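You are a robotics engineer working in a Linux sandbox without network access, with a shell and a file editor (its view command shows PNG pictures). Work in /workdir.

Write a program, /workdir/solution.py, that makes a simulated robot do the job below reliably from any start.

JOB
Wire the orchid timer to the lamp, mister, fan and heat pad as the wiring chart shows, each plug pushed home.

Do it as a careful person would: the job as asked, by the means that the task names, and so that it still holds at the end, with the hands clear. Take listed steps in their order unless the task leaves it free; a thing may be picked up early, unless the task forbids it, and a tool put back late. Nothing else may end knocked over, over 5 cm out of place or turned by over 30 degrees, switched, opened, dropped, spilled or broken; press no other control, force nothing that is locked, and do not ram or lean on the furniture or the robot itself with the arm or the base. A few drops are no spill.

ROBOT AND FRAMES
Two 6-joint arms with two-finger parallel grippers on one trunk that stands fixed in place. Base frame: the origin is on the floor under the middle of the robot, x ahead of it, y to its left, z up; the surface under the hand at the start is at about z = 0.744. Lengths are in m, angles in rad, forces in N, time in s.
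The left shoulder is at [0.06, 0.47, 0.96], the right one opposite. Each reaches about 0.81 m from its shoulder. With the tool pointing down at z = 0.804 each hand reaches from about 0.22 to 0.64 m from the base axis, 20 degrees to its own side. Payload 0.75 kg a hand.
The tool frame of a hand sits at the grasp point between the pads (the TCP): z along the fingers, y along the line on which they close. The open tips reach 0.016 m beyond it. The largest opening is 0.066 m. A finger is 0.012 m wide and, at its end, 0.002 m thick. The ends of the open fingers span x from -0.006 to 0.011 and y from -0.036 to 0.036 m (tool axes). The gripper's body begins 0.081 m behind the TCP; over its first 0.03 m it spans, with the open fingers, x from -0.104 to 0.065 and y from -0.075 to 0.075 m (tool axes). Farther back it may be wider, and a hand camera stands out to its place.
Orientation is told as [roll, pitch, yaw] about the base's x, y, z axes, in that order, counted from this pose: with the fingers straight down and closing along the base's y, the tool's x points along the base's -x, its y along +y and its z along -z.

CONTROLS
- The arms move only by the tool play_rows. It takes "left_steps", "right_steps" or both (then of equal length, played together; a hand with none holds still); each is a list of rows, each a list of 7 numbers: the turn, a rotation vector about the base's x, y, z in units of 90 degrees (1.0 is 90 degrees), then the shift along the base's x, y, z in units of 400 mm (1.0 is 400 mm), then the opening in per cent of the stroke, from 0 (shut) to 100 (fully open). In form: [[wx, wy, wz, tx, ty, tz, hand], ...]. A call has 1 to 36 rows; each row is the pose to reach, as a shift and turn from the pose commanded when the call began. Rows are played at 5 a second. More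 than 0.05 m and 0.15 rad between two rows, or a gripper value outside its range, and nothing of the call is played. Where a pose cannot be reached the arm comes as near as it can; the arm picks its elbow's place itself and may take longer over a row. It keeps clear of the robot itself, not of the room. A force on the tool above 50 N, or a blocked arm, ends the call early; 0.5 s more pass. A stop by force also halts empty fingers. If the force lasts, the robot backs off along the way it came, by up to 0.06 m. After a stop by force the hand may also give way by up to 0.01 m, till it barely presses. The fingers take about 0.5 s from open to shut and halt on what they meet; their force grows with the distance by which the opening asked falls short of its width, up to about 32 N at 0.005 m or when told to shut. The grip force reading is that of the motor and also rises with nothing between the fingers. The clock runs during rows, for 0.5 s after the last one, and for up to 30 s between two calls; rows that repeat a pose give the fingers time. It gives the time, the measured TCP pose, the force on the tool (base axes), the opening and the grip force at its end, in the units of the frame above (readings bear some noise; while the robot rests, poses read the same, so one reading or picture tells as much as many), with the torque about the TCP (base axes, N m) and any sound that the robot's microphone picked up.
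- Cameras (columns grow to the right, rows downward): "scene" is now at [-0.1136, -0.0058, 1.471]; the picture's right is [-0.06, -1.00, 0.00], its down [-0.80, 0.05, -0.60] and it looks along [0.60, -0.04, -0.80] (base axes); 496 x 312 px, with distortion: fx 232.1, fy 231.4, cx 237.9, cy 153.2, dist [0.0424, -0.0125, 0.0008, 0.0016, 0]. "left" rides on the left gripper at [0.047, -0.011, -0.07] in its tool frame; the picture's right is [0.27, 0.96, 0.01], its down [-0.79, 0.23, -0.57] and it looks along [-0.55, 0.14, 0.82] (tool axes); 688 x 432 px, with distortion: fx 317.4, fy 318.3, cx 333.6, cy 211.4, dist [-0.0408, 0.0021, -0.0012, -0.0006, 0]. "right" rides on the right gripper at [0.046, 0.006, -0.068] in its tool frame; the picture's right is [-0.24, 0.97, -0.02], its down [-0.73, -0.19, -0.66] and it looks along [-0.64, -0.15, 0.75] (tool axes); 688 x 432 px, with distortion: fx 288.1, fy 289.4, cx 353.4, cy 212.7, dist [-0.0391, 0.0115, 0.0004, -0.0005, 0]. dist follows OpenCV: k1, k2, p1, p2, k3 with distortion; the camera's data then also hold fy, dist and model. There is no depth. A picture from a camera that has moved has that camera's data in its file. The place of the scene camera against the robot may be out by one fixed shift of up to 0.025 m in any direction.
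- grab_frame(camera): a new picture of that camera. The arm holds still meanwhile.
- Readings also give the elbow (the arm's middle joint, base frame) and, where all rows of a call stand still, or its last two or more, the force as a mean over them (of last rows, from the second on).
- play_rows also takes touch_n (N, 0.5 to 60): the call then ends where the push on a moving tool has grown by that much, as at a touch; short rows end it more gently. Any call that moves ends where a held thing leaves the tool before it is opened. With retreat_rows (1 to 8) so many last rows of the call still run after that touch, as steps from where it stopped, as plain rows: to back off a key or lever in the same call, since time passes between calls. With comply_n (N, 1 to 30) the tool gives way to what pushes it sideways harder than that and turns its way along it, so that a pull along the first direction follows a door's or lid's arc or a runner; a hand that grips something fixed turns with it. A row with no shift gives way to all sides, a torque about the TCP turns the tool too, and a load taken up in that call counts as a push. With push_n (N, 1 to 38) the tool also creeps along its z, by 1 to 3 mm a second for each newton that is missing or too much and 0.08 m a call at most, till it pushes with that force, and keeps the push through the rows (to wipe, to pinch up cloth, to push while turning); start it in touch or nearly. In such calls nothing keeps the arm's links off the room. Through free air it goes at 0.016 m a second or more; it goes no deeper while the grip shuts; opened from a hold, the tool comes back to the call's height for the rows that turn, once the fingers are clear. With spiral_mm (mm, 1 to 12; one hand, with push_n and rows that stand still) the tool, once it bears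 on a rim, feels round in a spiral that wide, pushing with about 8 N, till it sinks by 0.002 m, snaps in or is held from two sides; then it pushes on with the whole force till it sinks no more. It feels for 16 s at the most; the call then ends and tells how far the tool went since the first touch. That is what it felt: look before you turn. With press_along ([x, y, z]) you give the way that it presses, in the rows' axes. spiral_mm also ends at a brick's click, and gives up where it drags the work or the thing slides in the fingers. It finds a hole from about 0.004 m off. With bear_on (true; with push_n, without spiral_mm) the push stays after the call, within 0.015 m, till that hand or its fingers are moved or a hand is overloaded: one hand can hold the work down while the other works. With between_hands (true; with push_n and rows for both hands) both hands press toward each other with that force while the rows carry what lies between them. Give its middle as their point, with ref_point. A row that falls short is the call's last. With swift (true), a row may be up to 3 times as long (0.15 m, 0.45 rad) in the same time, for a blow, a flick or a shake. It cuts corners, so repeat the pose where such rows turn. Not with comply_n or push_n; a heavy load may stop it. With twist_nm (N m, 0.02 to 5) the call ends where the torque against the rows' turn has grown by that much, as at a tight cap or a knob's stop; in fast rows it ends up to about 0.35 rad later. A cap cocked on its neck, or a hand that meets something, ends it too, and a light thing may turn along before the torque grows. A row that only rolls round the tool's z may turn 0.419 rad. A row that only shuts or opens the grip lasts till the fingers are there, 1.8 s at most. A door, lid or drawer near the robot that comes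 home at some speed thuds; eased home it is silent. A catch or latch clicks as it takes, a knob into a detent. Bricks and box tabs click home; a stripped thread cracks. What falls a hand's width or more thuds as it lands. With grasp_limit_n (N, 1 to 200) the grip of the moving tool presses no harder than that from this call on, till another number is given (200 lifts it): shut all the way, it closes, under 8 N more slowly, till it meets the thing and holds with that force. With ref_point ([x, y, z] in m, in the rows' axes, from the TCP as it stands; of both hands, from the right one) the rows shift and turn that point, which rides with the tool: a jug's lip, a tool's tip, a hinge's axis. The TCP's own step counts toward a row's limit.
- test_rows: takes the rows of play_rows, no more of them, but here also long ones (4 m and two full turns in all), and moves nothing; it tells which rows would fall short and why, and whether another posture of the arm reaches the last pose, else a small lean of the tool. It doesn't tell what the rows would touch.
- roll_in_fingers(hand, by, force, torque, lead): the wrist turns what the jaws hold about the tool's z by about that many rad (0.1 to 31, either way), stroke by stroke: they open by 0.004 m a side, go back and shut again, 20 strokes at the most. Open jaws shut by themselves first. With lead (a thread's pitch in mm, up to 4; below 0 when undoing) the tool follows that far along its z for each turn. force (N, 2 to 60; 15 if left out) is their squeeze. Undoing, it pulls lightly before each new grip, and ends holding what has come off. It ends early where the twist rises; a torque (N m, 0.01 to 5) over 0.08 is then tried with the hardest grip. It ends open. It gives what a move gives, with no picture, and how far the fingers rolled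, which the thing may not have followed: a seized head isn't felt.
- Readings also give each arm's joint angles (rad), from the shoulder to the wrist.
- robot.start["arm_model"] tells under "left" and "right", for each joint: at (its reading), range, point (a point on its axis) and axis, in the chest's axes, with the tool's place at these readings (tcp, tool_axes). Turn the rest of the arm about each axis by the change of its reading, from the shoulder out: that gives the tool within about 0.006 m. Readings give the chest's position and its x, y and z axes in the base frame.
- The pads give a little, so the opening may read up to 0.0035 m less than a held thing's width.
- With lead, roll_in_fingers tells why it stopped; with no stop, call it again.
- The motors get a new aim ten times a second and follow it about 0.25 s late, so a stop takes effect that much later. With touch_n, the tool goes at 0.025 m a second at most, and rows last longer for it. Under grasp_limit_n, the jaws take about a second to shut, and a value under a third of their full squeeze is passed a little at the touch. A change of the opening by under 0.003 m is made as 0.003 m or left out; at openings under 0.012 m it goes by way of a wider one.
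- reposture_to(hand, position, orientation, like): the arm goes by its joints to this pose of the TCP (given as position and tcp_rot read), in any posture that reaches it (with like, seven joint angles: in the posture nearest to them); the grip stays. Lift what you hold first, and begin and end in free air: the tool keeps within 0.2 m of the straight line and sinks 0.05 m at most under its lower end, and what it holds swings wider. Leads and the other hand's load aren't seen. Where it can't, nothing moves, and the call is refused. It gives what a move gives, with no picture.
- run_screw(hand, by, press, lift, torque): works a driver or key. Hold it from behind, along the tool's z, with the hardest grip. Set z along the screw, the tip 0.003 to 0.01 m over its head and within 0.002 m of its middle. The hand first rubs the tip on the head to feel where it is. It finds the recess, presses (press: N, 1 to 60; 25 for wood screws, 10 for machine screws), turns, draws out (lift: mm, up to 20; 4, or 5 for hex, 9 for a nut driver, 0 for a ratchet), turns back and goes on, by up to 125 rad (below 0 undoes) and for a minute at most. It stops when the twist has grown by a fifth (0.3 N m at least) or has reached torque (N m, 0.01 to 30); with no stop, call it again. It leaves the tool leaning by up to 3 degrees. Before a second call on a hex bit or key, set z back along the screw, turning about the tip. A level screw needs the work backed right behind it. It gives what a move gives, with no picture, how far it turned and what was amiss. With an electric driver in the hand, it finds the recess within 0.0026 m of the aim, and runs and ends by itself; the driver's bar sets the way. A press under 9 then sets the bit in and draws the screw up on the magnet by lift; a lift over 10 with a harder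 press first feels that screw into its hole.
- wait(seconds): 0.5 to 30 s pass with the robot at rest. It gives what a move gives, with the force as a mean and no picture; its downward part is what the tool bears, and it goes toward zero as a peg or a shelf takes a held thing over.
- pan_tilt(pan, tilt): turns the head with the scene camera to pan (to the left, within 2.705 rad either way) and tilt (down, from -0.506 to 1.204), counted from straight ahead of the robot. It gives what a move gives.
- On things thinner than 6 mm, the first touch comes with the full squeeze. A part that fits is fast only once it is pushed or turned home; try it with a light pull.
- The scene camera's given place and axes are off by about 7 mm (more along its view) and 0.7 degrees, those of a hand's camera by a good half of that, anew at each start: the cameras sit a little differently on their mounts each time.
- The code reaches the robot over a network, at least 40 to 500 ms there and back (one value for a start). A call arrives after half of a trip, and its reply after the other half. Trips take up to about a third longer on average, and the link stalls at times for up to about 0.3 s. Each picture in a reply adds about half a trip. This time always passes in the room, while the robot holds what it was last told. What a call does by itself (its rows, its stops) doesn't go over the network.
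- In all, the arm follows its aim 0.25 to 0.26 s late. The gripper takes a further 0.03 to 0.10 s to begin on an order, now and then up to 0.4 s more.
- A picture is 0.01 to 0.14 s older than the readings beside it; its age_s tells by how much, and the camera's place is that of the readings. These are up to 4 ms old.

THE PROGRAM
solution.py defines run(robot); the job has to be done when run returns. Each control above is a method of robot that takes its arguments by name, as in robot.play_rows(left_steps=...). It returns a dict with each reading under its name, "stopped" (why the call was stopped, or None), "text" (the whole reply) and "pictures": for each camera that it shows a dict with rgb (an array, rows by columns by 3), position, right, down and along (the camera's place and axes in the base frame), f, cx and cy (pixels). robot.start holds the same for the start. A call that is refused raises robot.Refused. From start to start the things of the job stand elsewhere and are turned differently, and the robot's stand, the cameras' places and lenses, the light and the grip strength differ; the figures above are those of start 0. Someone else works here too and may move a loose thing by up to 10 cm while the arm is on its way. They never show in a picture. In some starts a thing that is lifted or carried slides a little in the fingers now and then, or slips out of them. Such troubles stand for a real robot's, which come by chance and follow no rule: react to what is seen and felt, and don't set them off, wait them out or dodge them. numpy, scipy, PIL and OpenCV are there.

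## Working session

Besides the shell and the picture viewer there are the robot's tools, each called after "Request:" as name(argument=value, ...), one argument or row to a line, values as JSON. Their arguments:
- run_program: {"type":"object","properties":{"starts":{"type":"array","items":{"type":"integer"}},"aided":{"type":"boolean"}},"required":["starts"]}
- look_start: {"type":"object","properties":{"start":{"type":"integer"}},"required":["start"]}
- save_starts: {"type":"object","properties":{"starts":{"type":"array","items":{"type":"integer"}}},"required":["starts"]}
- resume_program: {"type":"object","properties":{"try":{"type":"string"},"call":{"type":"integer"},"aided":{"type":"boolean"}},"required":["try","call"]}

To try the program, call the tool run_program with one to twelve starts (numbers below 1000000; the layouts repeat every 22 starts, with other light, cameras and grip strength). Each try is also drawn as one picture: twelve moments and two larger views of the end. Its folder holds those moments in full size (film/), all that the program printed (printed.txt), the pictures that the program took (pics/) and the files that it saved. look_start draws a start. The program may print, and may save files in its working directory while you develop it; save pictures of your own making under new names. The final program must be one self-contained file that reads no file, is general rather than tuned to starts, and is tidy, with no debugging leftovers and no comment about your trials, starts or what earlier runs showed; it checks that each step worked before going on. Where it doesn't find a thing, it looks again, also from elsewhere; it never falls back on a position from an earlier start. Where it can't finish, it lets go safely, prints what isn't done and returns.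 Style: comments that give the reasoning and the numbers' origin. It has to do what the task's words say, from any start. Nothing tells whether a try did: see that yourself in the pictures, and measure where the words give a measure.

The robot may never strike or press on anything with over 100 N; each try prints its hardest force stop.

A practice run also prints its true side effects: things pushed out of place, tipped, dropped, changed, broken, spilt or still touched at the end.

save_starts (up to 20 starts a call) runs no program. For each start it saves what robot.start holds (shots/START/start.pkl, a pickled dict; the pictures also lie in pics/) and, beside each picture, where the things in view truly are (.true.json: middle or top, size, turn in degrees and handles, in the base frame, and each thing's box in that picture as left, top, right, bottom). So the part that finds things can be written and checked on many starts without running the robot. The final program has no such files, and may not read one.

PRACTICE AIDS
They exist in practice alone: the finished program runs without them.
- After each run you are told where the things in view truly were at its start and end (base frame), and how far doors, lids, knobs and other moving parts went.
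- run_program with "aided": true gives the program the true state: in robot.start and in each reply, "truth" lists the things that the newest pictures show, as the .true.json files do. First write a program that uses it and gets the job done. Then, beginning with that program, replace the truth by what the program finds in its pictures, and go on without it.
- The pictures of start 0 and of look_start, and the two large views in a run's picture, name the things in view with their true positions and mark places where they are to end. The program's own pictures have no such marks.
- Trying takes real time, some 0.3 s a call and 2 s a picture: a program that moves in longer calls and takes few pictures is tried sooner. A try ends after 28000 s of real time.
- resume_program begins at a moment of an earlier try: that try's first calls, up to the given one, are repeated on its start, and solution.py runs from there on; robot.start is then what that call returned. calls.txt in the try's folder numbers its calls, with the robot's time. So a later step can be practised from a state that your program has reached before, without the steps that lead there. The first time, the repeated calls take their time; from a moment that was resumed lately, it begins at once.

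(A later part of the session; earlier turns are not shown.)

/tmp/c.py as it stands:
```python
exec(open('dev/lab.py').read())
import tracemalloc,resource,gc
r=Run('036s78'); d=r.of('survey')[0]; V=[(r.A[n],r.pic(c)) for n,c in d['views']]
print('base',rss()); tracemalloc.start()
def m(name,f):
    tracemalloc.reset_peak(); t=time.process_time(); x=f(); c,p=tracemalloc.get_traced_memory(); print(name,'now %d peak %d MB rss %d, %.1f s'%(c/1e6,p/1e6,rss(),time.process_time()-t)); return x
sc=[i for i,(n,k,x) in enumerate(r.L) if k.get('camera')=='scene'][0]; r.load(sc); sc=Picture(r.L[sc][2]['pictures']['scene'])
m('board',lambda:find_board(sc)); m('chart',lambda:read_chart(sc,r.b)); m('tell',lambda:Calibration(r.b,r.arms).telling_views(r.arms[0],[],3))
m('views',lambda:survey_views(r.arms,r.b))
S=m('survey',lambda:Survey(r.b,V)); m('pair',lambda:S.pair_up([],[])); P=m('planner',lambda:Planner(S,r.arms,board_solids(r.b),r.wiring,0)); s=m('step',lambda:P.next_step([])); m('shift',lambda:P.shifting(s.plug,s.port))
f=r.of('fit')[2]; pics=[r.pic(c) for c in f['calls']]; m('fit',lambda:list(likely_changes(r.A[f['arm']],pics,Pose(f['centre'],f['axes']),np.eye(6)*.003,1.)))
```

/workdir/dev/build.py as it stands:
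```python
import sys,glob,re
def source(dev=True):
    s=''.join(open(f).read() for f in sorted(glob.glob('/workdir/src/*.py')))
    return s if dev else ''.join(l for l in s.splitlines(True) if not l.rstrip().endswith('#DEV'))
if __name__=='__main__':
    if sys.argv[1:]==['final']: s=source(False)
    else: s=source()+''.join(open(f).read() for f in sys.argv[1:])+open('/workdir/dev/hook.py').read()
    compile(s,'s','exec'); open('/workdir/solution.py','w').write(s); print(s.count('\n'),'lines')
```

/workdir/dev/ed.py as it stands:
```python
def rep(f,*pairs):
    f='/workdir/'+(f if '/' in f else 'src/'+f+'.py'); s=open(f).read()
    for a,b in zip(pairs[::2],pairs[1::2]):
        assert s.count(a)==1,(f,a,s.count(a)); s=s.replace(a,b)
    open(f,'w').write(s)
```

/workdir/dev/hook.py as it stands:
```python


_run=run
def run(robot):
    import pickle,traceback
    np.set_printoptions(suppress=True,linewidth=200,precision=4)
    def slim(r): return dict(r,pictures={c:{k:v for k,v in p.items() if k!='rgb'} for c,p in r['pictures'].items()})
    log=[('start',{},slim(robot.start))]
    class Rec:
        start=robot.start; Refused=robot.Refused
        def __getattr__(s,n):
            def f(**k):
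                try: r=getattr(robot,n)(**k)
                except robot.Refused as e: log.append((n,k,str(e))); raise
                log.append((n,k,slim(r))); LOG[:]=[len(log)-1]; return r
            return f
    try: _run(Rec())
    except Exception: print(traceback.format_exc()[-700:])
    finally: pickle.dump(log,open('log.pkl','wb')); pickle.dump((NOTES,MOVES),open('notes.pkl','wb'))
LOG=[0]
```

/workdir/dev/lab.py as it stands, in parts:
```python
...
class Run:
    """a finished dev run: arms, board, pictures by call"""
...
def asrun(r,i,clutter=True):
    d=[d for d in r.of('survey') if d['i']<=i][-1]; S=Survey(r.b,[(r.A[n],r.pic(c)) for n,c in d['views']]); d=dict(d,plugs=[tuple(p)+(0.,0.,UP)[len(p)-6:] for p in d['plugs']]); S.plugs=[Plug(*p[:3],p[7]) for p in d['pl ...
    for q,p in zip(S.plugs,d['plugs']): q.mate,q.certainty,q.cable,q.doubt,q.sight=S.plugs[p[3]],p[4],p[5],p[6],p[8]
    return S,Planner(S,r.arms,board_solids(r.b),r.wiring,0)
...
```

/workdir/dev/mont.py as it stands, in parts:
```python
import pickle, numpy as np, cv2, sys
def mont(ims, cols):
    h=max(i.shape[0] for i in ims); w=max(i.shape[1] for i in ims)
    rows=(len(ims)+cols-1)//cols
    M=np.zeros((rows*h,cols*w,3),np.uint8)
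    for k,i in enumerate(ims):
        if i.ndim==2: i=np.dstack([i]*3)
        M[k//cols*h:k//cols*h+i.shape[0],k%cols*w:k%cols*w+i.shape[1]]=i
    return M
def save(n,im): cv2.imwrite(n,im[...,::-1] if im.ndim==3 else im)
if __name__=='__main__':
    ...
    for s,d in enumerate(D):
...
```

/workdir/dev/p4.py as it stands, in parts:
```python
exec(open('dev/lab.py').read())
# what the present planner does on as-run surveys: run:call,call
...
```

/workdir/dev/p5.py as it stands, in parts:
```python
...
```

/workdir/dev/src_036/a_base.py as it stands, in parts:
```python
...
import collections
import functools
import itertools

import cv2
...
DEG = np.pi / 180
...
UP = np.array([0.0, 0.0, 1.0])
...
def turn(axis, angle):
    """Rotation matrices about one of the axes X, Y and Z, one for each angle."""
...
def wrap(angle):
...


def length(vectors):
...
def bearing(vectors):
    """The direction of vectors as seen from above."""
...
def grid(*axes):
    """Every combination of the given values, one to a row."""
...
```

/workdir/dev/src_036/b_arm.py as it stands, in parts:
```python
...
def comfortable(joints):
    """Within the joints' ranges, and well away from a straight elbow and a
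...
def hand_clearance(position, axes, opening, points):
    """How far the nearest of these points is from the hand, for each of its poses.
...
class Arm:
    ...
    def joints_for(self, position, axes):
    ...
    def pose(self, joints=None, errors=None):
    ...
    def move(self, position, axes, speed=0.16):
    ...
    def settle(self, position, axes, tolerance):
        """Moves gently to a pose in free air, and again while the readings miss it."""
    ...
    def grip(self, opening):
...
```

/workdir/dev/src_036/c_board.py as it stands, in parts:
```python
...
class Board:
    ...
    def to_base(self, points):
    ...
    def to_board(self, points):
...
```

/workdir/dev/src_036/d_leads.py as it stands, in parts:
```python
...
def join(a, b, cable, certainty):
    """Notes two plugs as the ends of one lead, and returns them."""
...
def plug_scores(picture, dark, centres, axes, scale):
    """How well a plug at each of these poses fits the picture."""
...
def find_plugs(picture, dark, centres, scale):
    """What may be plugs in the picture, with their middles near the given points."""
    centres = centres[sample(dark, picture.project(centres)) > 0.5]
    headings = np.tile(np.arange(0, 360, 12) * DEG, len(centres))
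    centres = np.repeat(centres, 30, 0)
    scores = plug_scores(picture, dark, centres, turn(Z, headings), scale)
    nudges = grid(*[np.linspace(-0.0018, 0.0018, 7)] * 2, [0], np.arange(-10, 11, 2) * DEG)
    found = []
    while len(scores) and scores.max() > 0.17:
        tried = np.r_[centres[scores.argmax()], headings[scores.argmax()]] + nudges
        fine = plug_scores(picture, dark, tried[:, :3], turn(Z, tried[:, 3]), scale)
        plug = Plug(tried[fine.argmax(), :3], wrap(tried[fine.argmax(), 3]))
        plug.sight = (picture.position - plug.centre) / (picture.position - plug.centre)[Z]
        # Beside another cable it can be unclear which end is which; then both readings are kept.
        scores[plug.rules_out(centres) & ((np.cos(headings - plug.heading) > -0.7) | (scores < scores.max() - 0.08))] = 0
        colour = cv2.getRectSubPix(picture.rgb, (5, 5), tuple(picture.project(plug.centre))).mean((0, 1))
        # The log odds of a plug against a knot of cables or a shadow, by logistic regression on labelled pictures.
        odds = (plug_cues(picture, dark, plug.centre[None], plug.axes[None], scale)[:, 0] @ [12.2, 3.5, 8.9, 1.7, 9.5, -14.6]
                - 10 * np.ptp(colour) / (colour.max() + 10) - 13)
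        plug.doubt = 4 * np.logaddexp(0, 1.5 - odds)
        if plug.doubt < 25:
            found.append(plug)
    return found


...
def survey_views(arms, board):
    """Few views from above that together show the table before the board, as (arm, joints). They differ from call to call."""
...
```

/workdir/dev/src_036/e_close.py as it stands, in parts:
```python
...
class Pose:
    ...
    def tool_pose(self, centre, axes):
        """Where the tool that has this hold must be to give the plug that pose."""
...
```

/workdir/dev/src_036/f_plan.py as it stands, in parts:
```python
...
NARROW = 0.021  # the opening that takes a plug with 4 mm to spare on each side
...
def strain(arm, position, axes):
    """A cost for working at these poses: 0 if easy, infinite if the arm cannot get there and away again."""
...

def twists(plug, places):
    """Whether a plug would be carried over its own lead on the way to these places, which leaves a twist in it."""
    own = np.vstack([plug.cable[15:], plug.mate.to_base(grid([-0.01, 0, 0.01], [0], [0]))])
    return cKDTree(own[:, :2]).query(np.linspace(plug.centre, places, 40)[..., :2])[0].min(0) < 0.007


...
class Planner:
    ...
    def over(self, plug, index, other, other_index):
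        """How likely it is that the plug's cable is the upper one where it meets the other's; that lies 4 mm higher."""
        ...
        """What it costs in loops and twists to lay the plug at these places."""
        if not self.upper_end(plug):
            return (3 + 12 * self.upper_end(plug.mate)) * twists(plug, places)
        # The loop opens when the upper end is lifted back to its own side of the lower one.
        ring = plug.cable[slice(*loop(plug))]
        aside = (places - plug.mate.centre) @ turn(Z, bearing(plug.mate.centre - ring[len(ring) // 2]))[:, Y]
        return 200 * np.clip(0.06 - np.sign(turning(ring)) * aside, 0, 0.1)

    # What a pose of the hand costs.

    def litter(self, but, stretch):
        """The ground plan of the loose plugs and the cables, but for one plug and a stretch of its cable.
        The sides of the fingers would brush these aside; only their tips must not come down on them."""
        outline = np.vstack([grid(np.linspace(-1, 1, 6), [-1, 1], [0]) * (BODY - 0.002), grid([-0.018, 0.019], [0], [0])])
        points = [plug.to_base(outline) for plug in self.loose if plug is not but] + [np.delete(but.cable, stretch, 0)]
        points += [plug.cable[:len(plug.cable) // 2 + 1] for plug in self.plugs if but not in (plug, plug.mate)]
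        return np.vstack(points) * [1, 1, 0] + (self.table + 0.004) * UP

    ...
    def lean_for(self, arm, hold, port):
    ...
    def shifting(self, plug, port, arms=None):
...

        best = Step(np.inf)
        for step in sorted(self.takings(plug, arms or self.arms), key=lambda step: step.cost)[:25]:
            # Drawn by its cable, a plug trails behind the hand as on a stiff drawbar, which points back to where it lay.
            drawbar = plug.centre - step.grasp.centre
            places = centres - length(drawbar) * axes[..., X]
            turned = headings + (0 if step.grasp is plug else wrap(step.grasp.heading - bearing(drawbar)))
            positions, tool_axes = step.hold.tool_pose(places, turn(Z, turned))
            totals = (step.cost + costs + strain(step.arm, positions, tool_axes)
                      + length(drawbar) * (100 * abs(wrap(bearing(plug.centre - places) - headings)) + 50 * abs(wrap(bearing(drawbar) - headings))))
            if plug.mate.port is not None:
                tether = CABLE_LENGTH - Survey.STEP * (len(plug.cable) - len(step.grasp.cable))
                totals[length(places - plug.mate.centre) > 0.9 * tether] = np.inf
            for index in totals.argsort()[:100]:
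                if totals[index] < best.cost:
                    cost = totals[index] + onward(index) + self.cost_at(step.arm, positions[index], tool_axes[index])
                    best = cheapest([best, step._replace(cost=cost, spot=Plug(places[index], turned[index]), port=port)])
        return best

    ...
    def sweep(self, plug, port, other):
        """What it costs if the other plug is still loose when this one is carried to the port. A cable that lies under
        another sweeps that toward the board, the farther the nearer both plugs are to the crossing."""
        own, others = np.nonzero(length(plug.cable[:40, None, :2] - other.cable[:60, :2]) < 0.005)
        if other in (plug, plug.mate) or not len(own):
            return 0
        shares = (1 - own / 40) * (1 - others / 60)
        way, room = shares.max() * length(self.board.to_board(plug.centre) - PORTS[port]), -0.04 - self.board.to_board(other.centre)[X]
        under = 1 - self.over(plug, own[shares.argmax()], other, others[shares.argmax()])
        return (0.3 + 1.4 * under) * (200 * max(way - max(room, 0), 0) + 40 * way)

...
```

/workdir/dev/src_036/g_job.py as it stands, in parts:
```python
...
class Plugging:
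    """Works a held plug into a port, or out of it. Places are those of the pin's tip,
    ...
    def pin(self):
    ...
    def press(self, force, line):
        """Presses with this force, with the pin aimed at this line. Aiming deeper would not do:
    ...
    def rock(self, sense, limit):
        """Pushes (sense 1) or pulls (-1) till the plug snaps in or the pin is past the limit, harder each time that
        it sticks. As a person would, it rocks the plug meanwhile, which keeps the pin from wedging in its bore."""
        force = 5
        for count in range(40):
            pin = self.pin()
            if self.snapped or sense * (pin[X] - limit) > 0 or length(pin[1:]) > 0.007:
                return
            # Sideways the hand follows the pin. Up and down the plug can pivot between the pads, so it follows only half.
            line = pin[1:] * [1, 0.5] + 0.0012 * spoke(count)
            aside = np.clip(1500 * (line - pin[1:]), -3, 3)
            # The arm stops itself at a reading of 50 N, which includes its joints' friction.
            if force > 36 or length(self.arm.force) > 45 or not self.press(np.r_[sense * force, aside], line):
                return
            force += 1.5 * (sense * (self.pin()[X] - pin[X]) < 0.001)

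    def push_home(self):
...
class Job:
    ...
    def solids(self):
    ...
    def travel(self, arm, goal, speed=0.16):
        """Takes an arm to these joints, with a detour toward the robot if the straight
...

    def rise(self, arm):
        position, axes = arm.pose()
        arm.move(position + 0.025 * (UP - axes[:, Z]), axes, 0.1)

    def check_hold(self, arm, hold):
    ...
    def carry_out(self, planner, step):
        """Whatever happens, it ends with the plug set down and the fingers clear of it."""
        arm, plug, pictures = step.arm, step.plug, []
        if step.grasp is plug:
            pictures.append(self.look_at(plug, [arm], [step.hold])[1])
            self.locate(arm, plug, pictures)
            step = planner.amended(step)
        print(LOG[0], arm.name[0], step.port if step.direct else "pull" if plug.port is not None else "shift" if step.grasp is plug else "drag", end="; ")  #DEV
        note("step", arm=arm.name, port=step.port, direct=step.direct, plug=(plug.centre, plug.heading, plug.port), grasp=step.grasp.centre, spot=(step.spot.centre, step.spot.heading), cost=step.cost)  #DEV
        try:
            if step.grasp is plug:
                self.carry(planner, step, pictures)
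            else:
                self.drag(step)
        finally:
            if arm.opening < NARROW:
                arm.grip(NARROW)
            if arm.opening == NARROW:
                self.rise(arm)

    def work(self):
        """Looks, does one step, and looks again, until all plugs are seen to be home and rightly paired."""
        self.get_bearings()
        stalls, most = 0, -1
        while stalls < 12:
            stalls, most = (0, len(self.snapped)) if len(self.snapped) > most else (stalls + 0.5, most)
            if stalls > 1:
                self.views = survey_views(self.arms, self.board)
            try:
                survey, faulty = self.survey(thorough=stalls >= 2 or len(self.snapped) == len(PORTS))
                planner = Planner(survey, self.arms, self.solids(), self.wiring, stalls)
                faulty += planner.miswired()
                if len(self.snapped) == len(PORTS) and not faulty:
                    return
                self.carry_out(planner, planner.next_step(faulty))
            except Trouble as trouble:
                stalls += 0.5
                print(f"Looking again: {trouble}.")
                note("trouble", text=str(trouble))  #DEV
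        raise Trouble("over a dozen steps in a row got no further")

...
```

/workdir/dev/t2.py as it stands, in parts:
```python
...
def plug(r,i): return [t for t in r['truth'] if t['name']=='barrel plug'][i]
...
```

View /workdir/view/a.png

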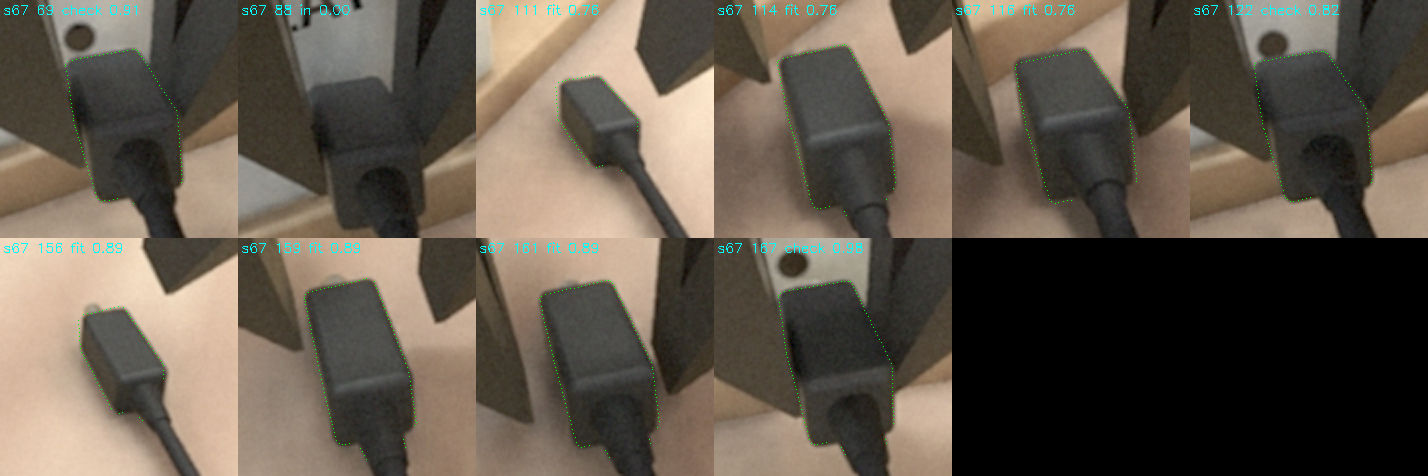

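```bash
cd /workdir && python3 - <<'E'
exec(open('dev/ed.py').read())
rep('a_base','import functools\n','import functools\nimport gc\n')
rep('d_leads','''    headings = np.tile(np.arange(0, 360, 12) * DEG, len(centres))
    centres = np.repeat(centres, 30, 0)
    scores = plug_scores(picture, dark, centres, turn(Z, headings), scale)
''','''    around = np.arange(0, 360, 12) * DEG
    scores = np.concatenate([plug_scores(picture, dark, centres, turn(Z, [heading]), scale) for heading in around])
    centres, headings = np.tile(centres, (len(around), 1)), np.repeat(around, len(centres))
''')
rep('f_plan','''def twists(plug, places):
    """Whether a plug would be carried over its own lead on the way to these places, which leaves a twist in it."""
    own = np.vstack([plug.cable[15:], plug.mate.to_base(grid([-0.01, 0, 0.01], [0], [0]))])
    return cKDTree(own[:, :2]).query(np.linspace(plug.centre, places, 40)[..., :2])[0].min(0) < 0.007
''','''def passes_over(start, places, points):
    """Whether the straight ways from the start to these places pass over any of the points."""
    ways = np.linspace(start, places, 40)[..., :2]
    return cKDTree(points[:, :2]).query(ways, distance_upper_bound=0.007)[0].min(0) < np.inf


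def meetings(cable, other):
    """The indices into each of two cables at which they cross or touch."""
    return np.nonzero(length(cable[:, None, :2] - other[:, :2]) < 0.005)


def twists(plug, places):
    """Whether a plug would be carried over its own lead on the way to these places, which leaves a twist in it."""
    mate = plug.mate.to_base(grid([-0.01, 0, 0.01], [0], [0]))
    return passes_over(plug.centre, places, np.vstack([plug.cable[15:], mate]))
''','''        own, others = np.nonzero(length(plug.cable[:40, None, :2] - other.cable[:60, :2]) < 0.005)
''','''        own, others = meetings(plug.cable[:40], other.cable[:60])
''','''    # What a pose of the hand costs.
''','''    def snagging(self, plug, grasp, places):
        """What it costs to take a lead from the grasp to these places across other leads. If it passes
        under such a lead, it is wound round it, and a wired one is lifted and pulled taut."""
        costs = 0
        for other in set(self.plugs) - {plug, plug.mate}:
            own, others = meetings(grasp.cable, other.cable)
            under = 1 - self.over(grasp, own[0], other, others[0]) if len(own) else 0
            costs += (0.1 + under) * (3 if other.port is None else 12) * passes_over(grasp.centre, places, other.cable)
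        return costs

    # What a pose of the hand costs.
''','''            totals = (step.cost + costs + strain(step.arm, positions, tool_axes)
                      + length(drawbar) * (100 * abs(wrap(bearing(plug.centre - places) - headings)) + 50 * abs(wrap(bearing(drawbar) - headings))))
''','''            swing = 2 * abs(wrap(bearing(plug.centre - places) - headings)) + abs(wrap(bearing(drawbar) - headings))
            totals = (step.cost + costs + strain(step.arm, positions, tool_axes) + 50 * length(drawbar) * swing
                      + self.snagging(plug, step.grasp, places))
''')
rep('g_job','''        force = 5
        for count in range(40):''','''        force, hardest = 5, 0
        for count in range(32):''','''            # The arm stops itself at a reading of 50 N, which includes its joints' friction.
            if force > 36 or length(self.arm.force) > 45 or not self.press(np.r_[sense * force, aside], line):
                return
            force += 1.5 * (sense * (self.pin()[X] - pin[X]) < 0.001)
''','''            if not self.press(np.r_[sense * force, aside], line):
                return
            # The arm stops itself at a reading of 50 N, which includes its joints' friction.
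            hardest = max(hardest, length(self.arm.force))
            if force < 35 and hardest < 45 and sense * (self.pin()[X] - pin[X]) < 0.001:
                force += 1.5
''','''    def rise(self, arm):
        position, axes = arm.pose()
        arm.move(position + 0.025 * (UP - axes[:, Z]), axes, 0.1)
''','''    def rise(self, arm, extra=0.0):
        """Backs off along the fingers and upward, by some extra height if there is room for it."""
        position, axes = arm.pose()
        lower, higher = position + 0.025 * (UP - axes[:, Z]) + np.outer([0, extra], UP)
        roomy = hand_clearance(higher, axes, NARROW, self.solids()) > 0.01 and comfortable(arm.joints_for(higher, axes))
        arm.move(higher if roomy else lower, axes, 0.1)
''','''            if arm.opening == NARROW:
                self.rise(arm)''','''            if arm.opening == NARROW:
                # A wired loop may stand higher than the ports, and would catch a finger that left aslant.
                self.rise(arm, 0.04)''',
'''            if stalls > 1:
                self.views = survey_views(self.arms, self.board)
''','''            if stalls > 1:
                self.views = survey_views(self.arms, self.board)
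            gc.collect()  # a survey takes 50 MB, which the planner's caches would keep
''')
E
python3 dev/build.py; python3 /tmp/c.py; time python3 dev/p4.py 036s67:196,240,284,329,368,457 035s53:351,423
```

```text
1948 lines
base 132
board now 1 peak 11 MB rss 135, 0.4 s
chart now 1 peak 10 MB rss 136, 0.2 s
tell now 1 peak 3 MB rss 138, 0.0 s
views now 1 peak 67 MB rss 156, 0.2 s
survey now 38 peak 82 MB rss 224, 0.6 s
pair now 38 peak 95 MB rss 237, 3.5 s
planner now 38 peak 38 MB rss 237, 0.0 s
step now 54 peak 88 MB rss 253, 1.0 s
shift now 54 peak 70 MB rss 254, 1.0 s
fit now 67 peak 99 MB rss 259, 0.4 s
real	0m7.784s
user	0m13.903s
sys	0m0.709s
```

View /workdir/view/a.png

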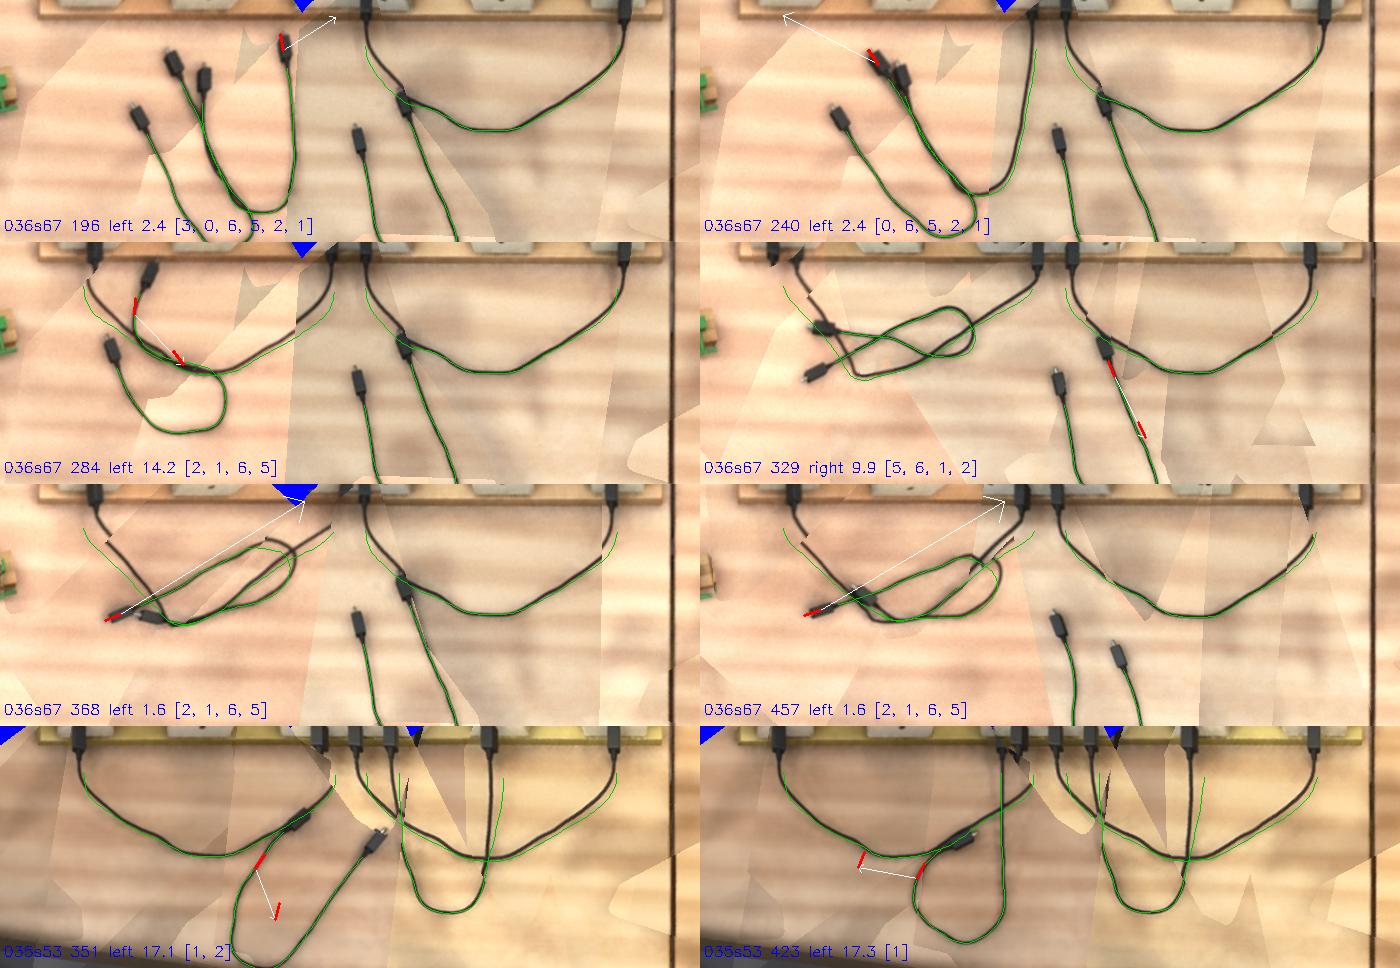

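```bash
cd /workdir && python3 - <<'E'
exec(open('dev/ed.py').read())
rep('f_plan','''def passes_over(start, places, points):
    """Whether the straight ways from the start to these places pass over any of the points."""
    ways = np.linspace(start, places, 40)[..., :2]
    return cKDTree(points[:, :2]).query(ways, distance_upper_bound=0.007)[0].min(0) < np.inf
''','''def passes_over(start, places, points, margin=0.007):
    """Whether the straight ways from the start to these places pass over any of the points, or end within the margin."""
    apart = cKDTree(points[:, :2]).query(np.linspace(start, places, 40)[..., :2], distance_upper_bound=margin)[0]
    return np.any(apart.T < np.linspace(0.007, margin, 40), -1)
''','passes_over(grasp.centre, places, other.cable)','passes_over(grasp.centre, places, other.cable, 0.02)')
E
cat > /tmp/d.py <<'E'
exec(open('dev/lab.py').read())
r=Run('036s67')
for i in (55,196,240,284,329,368):
    S,P=asrun(r,i)
    for a,b in itertools.combinations([p for p in S.plugs if S.plugs.index(p)<S.plugs.index(p.mate)],2):
        o,t=meetings(a.cable,b.cable)
        if len(o): print(i,(r.b.to_board(a.centre)[:2]*1e3).round(),(r.b.to_board(b.centre)[:2]*1e3).round(),' '.join('%d:%.2f'%(x,P.over(a,x,b,y)) for x,y in dict(zip(o,t)).items()))
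E
python3 /tmp/d.py; python3 dev/p4.py 036s67:284,329 035s53:351,423
```

```text
55 [-141.  -22.] [ -32. -218.] 60:0.00 61:0.00 75:0.00 76:0.00
55 [-77. 176.] [-57. 212.] 5:0.46 6:0.54 7:0.53 8:0.53 9:0.53 10:0.53 11:0.50 12:0.51 13:0.58 14:0.53 15:0.56 16:0.18 17:0.18 18:0.22 19:0.22 20:0.22 21:0.22 22:0.22 23:0.27 29:0.00 30:0.00 31:0.00
196 [-40.  80.] [-122.  253.] 41:1.00 42:1.00 43:1.00 50:0.96 51:0.96 52:0.96 53:0.96 54:0.96 55:0.97 56:0.97 57:0.90 58:0.92 59:0.80 60:0.36 61:0.36 62:0.23 63:0.23 64:0.23 65:0.23 66:0.23 67:0.22 68:0.64
240 [-13.  19.] [-123.  253.] 42:1.00 43:1.00 44:1.00 45:0.74 46:0.68 47:0.62 48:0.60 49:0.56 50:0.55 51:0.58 52:0.56 53:0.54 54:0.49 55:0.43 56:0.35 57:0.25 58:0.23 59:0.16 60:0.15 61:0.09 62:0.08 63:0.09 64:0.06 65:0.03 66:0.03 67:0.07 68:0.41 69:0.44 70:0.46 71:0.50
284 [-11. 320.] [-111.  286.] 23:0.50 24:0.50 25:0.50 26:0.50 27:0.50 40:1.00 41:1.00
329 [-11. 320.] [-137.  282.] 22:1.00 23:1.00 48:1.00 49:1.00 59:0.00 60:0.00
368 [-11. 320.] [-136.  276.] 23:1.00 24:1.00 30:0.12 31:0.00 32:0.00 33:0.02 34:0.09 35:0.19 36:0.35 37:0.60 38:0.74 39:0.79 40:0.81 41:0.85 42:0.83 43:0.90 44:0.98 45:1.00 46:1.00 64:0.02 65:0.24
```

View /workdir/view/a.png

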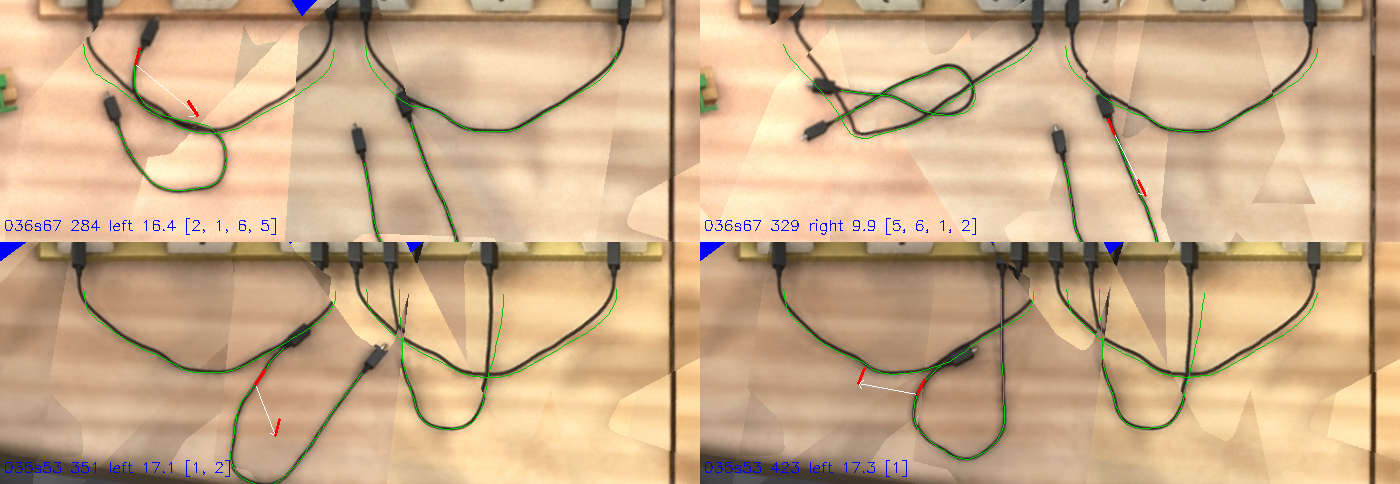

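```bash
cd /workdir && cat > dev/drop.py <<'E'

# test bed: lets the carried plug fall now and then
_seat=Job.seat; _cnt=[0]
def _dseat(self,planner,step,hold):
    _cnt[0]+=1; arm=step.arm
    if _cnt[0] in (2,5,8,11):
        p=Plugging(arm,hold,self.board,step.port,planner.lean_for(arm,hold,step.port)); goal=arm.joints_for(*p.tool_pose(-0.03,0,0.025)); u=np.random.random()
        self.travel(arm,goal if u>.3 else (goal+arm.joints)/2,.12)
        if u>.65: arm.settle(*p.tool_pose(-0.012,0,0),.002)
        arm.grip(.03); arm.grip(0); print('DROP %.1f'%u,end='; ')
    _seat(self,planner,step,hold)
Job.seat=_dseat
E
python3 dev/build.py dev/drop.py && rm -rf dev/src_039 && cp -r src dev/src_039 && timeout 500 python3 dev/p5.py 036s67 036s68 | cut -c1-400
```

```text
1960 lines
036s67 55:4 108:4 153:7 196:3 240:0 284:dr 329:dro 368:2 416:2 457:2 504:dro 531:dro 574:dro 616:2o 667:5 713:6
036s68 57:2 101:1 145:3 191:5 235:dr 262:0 307:4 353:6 401:7
```

Request:
run_program(
  starts=[69,70,71,73,76,77],
  aided=true,
)

```text
start 69: the program ran to its end; ended at 1494 s after 662 calls; force stops 0; side effects: none; picture: runs/039_start69/film.png
truly, at the start (base frame, m): black lead middle [0.351, 0.407, 0.74]; barrel plug middle [0.371, 0.556, 0.745], turned 164.0 degrees; barrel plug middle [0.444, 0.451, 0.745], turned 167.0 degrees; black lead middle [0.312, 0.198, 0.74]; barrel plug middle [0.399, 0.28, 0.745], turned 106.0 degrees; barrel plug middle [0.436, 0.203, 0.745], turned 136.0 degrees; black lead middle [0.304, 0.051, 0.74]; barrel plug middle [0.425, 0.076, 0.745], turned 93.0 degrees; barrel plug middle [0.415, 0.043, 0.745], turned 96.0 degrees; black lead middle [0.421, -0.156, 0.74]; barrel plug middle [0.539, -0.115, 0.745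], turned 95.0 degrees; barrel plug middle [0.534, -0.217, 0.745], turned 71.0 degrees; perch middle [0.221, 0.531, 0.757], turned -102.0 degrees; ant moat middle [0.405, 0.572, 0.747], turned 112.0 degrees; perch middle [0.233, 0.584, 0.757], turned -102.0 degrees; nectar bottle middle [0.419, 0.676, 0.822], turned 84.0 degrees
truly, at the end (base frame, m): black lead middle [0.397, 0.31, 0.76]; barrel plug middle [0.448, 0.477, 0.773], turned 104.0 degrees; barrel plug middle [0.515, 0.185, 0.773], turned 102.0 degrees; black lead middle [0.381, 0.265, 0.752]; barrel plug middle [0.478, 0.345, 0.773], turned 103.0 degrees; barrel plug middle [0.506, 0.223, 0.773], turned 103.0 degrees; black lead middle [0.437, 0.02, 0.753]; barrel plug middle [0.533, 0.107, 0.773], turned 103.0 degrees; barrel plug middle [0.561, -0.015, 0.773], turned 103.0 degrees; black lead middle [0.474, -0.021, 0.76]; barrel plug middle [0.524, 0.146, 0.773], turned 103.0 degrees; barrel plug middle [0.591, -0.146, 0.773], turned 101.0 degrees; perch middle [0.221, 0.531, 0.757], turned -102.0 degrees; perch middle [0.233, 0.584, 0.757], turned -102.0 degrees; perch block middle [0.252, 0.608, 0.748], turned -102.0 degrees; perch middle [0.245, 0.637, 0.757], turned -102.0 degrees
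57 l 2; 99 l 1; DROP 0.6; Looking again: a plug slipped in the fingers.
130 l 1; 173 l drag; Looking again: the left arm was stopped: stopped in row 1 (left hand): the held thing left the tool; the commanded pose is now the measured one.
197 l drag; 224 r 6; 259 l 5; DROP 0.8; Looking again: a plug slipped in the fingers.
290 l 5; 327 r shift; 352 l 3; 387 l 0; DROP 0.6; Looking again: a plug slipped in the fingers.
419 l 0; 460 r 7; 498 l 4; DROP 0.8; Looking again: a plug slipped in the fingers.
525 r drag; 551 l shift; 600 l 4; All eight plugs are home, as the chart shows.

start 70: the program ran to its end; ended at 1151 s after 586 calls; force stops 0; side effects: none; picture: runs/039_start70/film.png
truly, at the start (base frame, m): black lead middle [0.391, 0.191, 0.733]; barrel plug middle [0.514, 0.166, 0.736], turned 58.0 degrees; barrel plug middle [0.473, 0.111, 0.736], turned 68.0 degrees; black lead middle [0.32, -0.035, 0.734]; barrel plug middle [0.389, 0.068, 0.736], turned 121.0 degrees; barrel plug middle [0.46, -0.047, 0.736], turned 99.0 degrees; black lead middle [0.362, -0.03, 0.733]; barrel plug middle [0.486, 0.024, 0.736], turned 95.0 degrees; barrel plug middle [0.45, -0.14, 0.736], turned 54.0 degrees; black lead middle [0.281, -0.367, 0.733]; barrel plug middle [0.328, -0.257, 0.736], turned 157.0 degrees; barrel plug middle [0.405, -0.333, 0.736], turned 125.0 degrees; perch middle [0.364, 0.363, 0.751], turned -112.0 degrees
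truly, at the end (base frame, m): black lead middle [0.416, 0.034, 0.746]; barrel plug middle [0.537, 0.085, 0.764], turned 82.0 degrees; barrel plug middle [0.517, -0.043, 0.765], turned 82.0 degrees; black lead middle [0.453, 0.074, 0.754]; barrel plug middle [0.56, 0.218, 0.764], turned 82.0 degrees; barrel plug middle [0.512, -0.079, 0.764], turned 81.0 degrees; black lead middle [0.43, -0.147, 0.749]; barrel plug middle [0.502, -0.152, 0.765], turned 81.0 degrees; barrel plug middle [0.482, -0.28, 0.764], turned 81.0 degrees; black lead middle [0.402, -0.253, 0.745]; barrel plug middle [0.506, -0.116, 0.764], turned 83.0 degrees; barrel plug middle [0.465, -0.414, 0.764], turned 80.0 degrees; perch middle [0.364, 0.363, 0.751], turned -112.0 degrees; perch middle [0.386, 0.418, 0.751], turned -112.0 degrees; perch middle [0.408, 0.473, 0.751], turned -112.0 degrees; perch block middle [0.411, 0.44, 0.741], turned -112.0 degrees
58 r 3; 101 r 6; DROP 0.0; Looking again: a plug slipped in the fingers.
131 l 0; 176 r 7; 220 r 4; DROP 0.3; Looking again: a plug slipped in the fingers.
254 r 4; 297 r 5; 339 r shift; 367 r 6; DROP 0.4; Looking again: a plug slipped in the fingers.
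400 r 6; 445 l 2; 490 l 1; DROP 0.1; Looking again: a plug slipped in the fingers.
525 l 1; All eight plugs are home, as the chart shows.

start 71: the program ran to its end; ended at 1017 s after 607 calls; force stops 0; side effects: none; picture: runs/039_start71/film.png
truly, at the start (base frame, m): black lead middle [0.365, 0.346, 0.75]; barrel plug middle [0.463, 0.441, 0.754], turned 124.0 degrees; barrel plug middle [0.489, 0.285, 0.754], turned 79.0 degrees; black lead middle [0.372, 0.19, 0.75]; barrel plug middle [0.502, 0.166, 0.754], turned 69.0 degrees; barrel plug middle [0.458, 0.146, 0.754], turned 100.0 degrees; black lead middle [0.365, -0.048, 0.75]; barrel plug middle [0.465, 0.024, 0.754], turned 107.0 degrees; barrel plug middle [0.488, -0.052, 0.754], turned 107.0 degrees; black lead middle [0.322, -0.148, 0.751]; barrel plug middle [0.396, -0.029, 0.754], turned 136.0 degrees; barrel plug middle [0.454, -0.185, 0.754], turned 85.0 degrees; perch middle [0.315, 0.485, 0.768], turned -105.0 degrees; perch middle [0.33, 0.542, 0.768], turned -105.0 degrees
truly, at the end (base frame, m): black lead middle [0.417, 0.28, 0.764]; barrel plug middle [0.487, 0.439, 0.782], turned 96.0 degrees; barrel plug middle [0.517, 0.141, 0.782], turned 96.0 degrees; black lead middle [0.393, 0.234, 0.763]; barrel plug middle [0.5, 0.305, 0.782], turned 96.0 degrees; barrel plug middle [0.513, 0.18, 0.782], turned 96.0 degrees; black lead middle [0.448, -0.057, 0.764]; barrel plug middle [0.519, 0.1, 0.783], turned 97.0 degrees; barrel plug middle [0.548, -0.197, 0.782], turned 94.0 degrees; black lead middle [0.417, -0.015, 0.765]; barrel plug middle [0.524, 0.062, 0.783], turned 95.0 degrees; barrel plug middle [0.536, -0.063, 0.783], turned 95.0 degrees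; perch middle [0.315, 0.485, 0.768], turned -105.0 degrees; perch middle [0.33, 0.542, 0.768], turned -105.0 degrees; perch block middle [0.352, 0.567, 0.758], turned -105.0 degrees; perch middle [0.345, 0.599, 0.768], turned -105.0 degrees
60 l drag; 88 r 7; 135 r 4; DROP 0.7; Looking again: a plug slipped in the fingers.
173 l 4; 218 r 6; 264 r 5; DROP 0.2; Looking again: a plug slipped in the fingers.
300 r 5; 344 l 1; 389 l 2; DROP 0.3; Looking again: a plug slipped in the fingers.
422 l 2; 469 l 0; 511 l 3; DROP 0.2; Looking again: a plug slipped in the fingers.
546 l 3; All eight plugs are home, as the chart shows.

start 73: the program ran to its end; ended at 1379 s after 686 calls; force stops 0; side effects: none; picture: runs/039_start73/film.png
truly, at the start (base frame, m): black lead middle [0.288, 0.262, 0.746]; barrel plug middle [0.424, 0.282, 0.75], turned 77.0 degrees; barrel plug middle [0.375, 0.201, 0.75], turned 92.0 degrees; black lead middle [0.279, 0.08, 0.746]; barrel plug middle [0.398, 0.087, 0.75], turned 86.0 degrees; barrel plug middle [0.39, 0.056, 0.75], turned 89.0 degrees; black lead middle [0.321, -0.156, 0.746]; barrel plug middle [0.457, -0.124, 0.75], turned 92.0 degrees; barrel plug middle [0.41, -0.222, 0.75], turned 64.0 degrees; black lead middle [0.276, -0.324, 0.746]; barrel plug middle [0.384, -0.279, 0.75], turned 112.0 degrees; barrel plug middle [0.397, -0.346, 0.75], turned 92.0 degrees; perch middle [0.404, 0.397, 0.763], turned -63.0 degrees; ant moat middle [0.521, 0.364, 0.752], turned 110.0 degrees; perch middle [0.379, 0.446, 0.763], turned -63.0 degrees; wiring chart middle [0.767, -0.027, 0.877], turned -88.0 degrees
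truly, at the end (base frame, m): black lead middle [0.404, 0.126, 0.766]; barrel plug middle [0.485, 0.282, 0.778], turned 94.0 degrees; barrel plug middle [0.493, -0.019, 0.778], turned 91.0 degrees; black lead middle [0.378, 0.076, 0.758]; barrel plug middle [0.487, 0.147, 0.778], turned 93.0 degrees; barrel plug middle [0.493, 0.018, 0.778], turned 92.0 degrees; black lead middle [0.388, -0.173, 0.757]; barrel plug middle [0.496, -0.094, 0.777], turned 94.0 degrees; barrel plug middle [0.502, -0.222, 0.778], turned 91.0 degrees; black lead middle [0.419, -0.211, 0.765]; barrel plug middle [0.495, -0.056, 0.779], turned 91.0 degrees; barrel plug middle [0.509, -0.357, 0.778], turned 90.0 degrees; perch middle [0.354, 0.495, 0.763], turned -63.0 degrees; perch middle [0.379, 0.446, 0.763], turned -63.0 degrees; perch middle [0.329, 0.544, 0.763], turned -63.0 degrees; nectar bottle middle [0.456, 0.538, 0.827], turned 99.0 degrees
58 r 5; 97 r 6; DROP 0.5; Looking again: a plug slipped in the fingers.
129 r 6; 166 l 1; 203 l 2; DROP 0.1; Looking again: a plug slipped in the fingers.
234 l 2; 273 l 3; 314 l 0; DROP 0.9; Looking again: a plug slipped in the fingers.
350 l drag; 376 l 0; 417 r 7; 455 r 4; DROP 0.6; Looking again: a plug slipped in the fingers.
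483 r drag; 511 r shift; 552 r drag; 588 r drag; 629 r 4; All eight plugs are home, as the chart shows.

start 76: the program ran to its end; ended at 1375 s after 618 calls; force stops 0; side effects: none; picture: runs/039_start76/film.png
truly, at the start (base frame, m): black lead middle [0.333, 0.33, 0.743]; barrel plug middle [0.465, 0.324, 0.747], turned 72.0 degrees; barrel plug middle [0.391, 0.216, 0.747], turned 26.0 degrees; black lead middle [0.311, 0.074, 0.743]; barrel plug middle [0.371, 0.15, 0.747], turned 86.0 degrees; barrel plug middle [0.463, 0.056, 0.747], turned 98.0 degrees; black lead middle [0.302, -0.114, 0.743]; barrel plug middle [0.387, -0.043, 0.747], turned 92.0 degrees; barrel plug middle [0.417, -0.08, 0.747], turned 129.0 degrees; black lead middle [0.306, -0.235, 0.744]; barrel plug middle [0.397, -0.249, 0.747], turned 36.0 degrees; barrel plug middle [0.38, -0.363, 0.747], turned 39.0 degrees; perch middle [0.369, 0.485, 0.761], turned -141.0 degrees; ant moat middle [0.526, 0.429, 0.749], turned 138.0 degrees
truly, at the end (base frame, m): black lead middle [0.441, 0.14, 0.762]; barrel plug middle [0.549, 0.276, 0.775], turned 81.0 degrees; barrel plug middle [0.502, -0.02, 0.776], turned 80.0 degrees; black lead middle [0.407, 0.1, 0.755]; barrel plug middle [0.527, 0.143, 0.775], turned 81.0 degrees; barrel plug middle [0.508, 0.017, 0.775], turned 81.0 degrees; black lead middle [0.369, -0.145, 0.756]; barrel plug middle [0.49, -0.096, 0.775], turned 81.0 degrees; barrel plug middle [0.47, -0.222, 0.775], turned 80.0 degrees; black lead middle [0.392, -0.19, 0.763]; barrel plug middle [0.496, -0.059, 0.775], turned 82.0 degrees; barrel plug middle [0.451, -0.356, 0.775], turned 80.0 degrees; perch middle [0.369, 0.485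, 0.761], turned -141.0 degrees; perch middle [0.414, 0.521, 0.761], turned -141.0 degrees; perch block middle [0.445, 0.528, 0.752], turned -141.0 degrees; perch middle [0.458, 0.558, 0.761], turned -141.0 degrees
59 l 2; 99 l 1; DROP 0.9; Looking again: a plug slipped in the fingers.
134 l 1; 172 r 6; 211 r 5; DROP 0.1; Looking again: a plug slipped in the fingers.
244 r 5; 284 r 4; 323 r 7; DROP 0.7; Looking again: a plug slipped in the fingers.
358 r 7; 396 l 3; 439 l 0; DROP 0.8; Looking again: a plug slipped in the fingers.
473 l drag; Looking again: the left arm was stopped: stopped in row 2 (left hand): the held thing left the tool; the commanded pose is now the measured one.
514 l drag; 560 l 0; All eight plugs are home, as the chart shows.

start 77: the program ran to its end; ended at 1067 s after 547 calls; force stops 0; side effects: none; picture: runs/039_start77/film.png
truly, at the start (base frame, m): black lead middle [0.286, 0.277, 0.741]; barrel plug middle [0.42, 0.297, 0.745], turned 76.0 degrees; barrel plug middle [0.365, 0.174, 0.745], turned 63.0 degrees; black lead middle [0.337, 0.088, 0.741]; barrel plug middle [0.456, 0.154, 0.745], turned 105.0 degrees; barrel plug middle [0.444, 0.054, 0.745], turned 103.0 degrees; black lead middle [0.258, -0.034, 0.741]; barrel plug middle [0.371, -0.007, 0.745], turned 81.0 degrees; barrel plug middle [0.374, -0.083, 0.745], turned 88.0 degrees; black lead middle [0.346, -0.311, 0.741]; barrel plug middle [0.338, -0.184, 0.745], turned -172.0 degrees; barrel plug middle [0.454, -0.239, 0.745], turned 141.0 degrees; perch middle [0.281, 0.468, 0.756], turned -128.0 degrees; perch middle [0.313, 0.509, 0.756], turned -128.0 degrees; ant moat middle [0.551, 0.453, 0.747], turned 38.0 degrees; perch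 block middle [0.339, 0.521, 0.748], turned -128.0 degrees
truly, at the end (base frame, m): black lead middle [0.437, 0.184, 0.762]; barrel plug middle [0.523, 0.336, 0.773], turned 90.0 degrees; barrel plug middle [0.521, 0.035, 0.773], turned 90.0 degrees; black lead middle [0.409, 0.137, 0.754]; barrel plug middle [0.521, 0.201, 0.773], turned 91.0 degrees; barrel plug middle [0.521, 0.072, 0.773], turned 90.0 degrees; black lead middle [0.409, -0.106, 0.754]; barrel plug middle [0.521, -0.04, 0.772], turned 90.0 degrees; black lead middle [0.439, -0.153, 0.753]; barrel plug middle [0.52, -0.003, 0.772], turned 91.0 degrees; perch middle [0.281, 0.468, 0.756], turned -128.0 degrees; perch middle [0.313, 0.509, 0.756], turned -128.0 degrees; perch middle [0.345, 0.55, 0.756], turned -128.0 degrees; perch block middle [0.339, 0.521, 0.748], turned -128.0 degrees; perch middle [0.377, 0.59, 0.756], turned -128.0 degrees; nectar bottle middle [0.504, 0.605, 0.825], turned 108.0 degrees
58 r 7; 102 r 4; DROP 0.6; Looking again: a plug slipped in the fingers.
135 r 4; 175 l 2; 216 l 3; DROP 0.9; Looking again: a plug slipped in the fingers.
249 l 1; 291 l 3; 334 l 0; DROP 0.1; Looking again: a plug slipped in the fingers.
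367 l 0; 412 r 6; 457 r 5; DROP 0.6; Looking again: a plug slipped in the fingers.
489 r 5; All eight plugs are home, as the chart shows.
```

```bash
cd /workdir; python3 dev/q10.py 039s73:483,511,552,588,629 039s69:525,551,600 039s70:339,586
```

```text
(no output)
```

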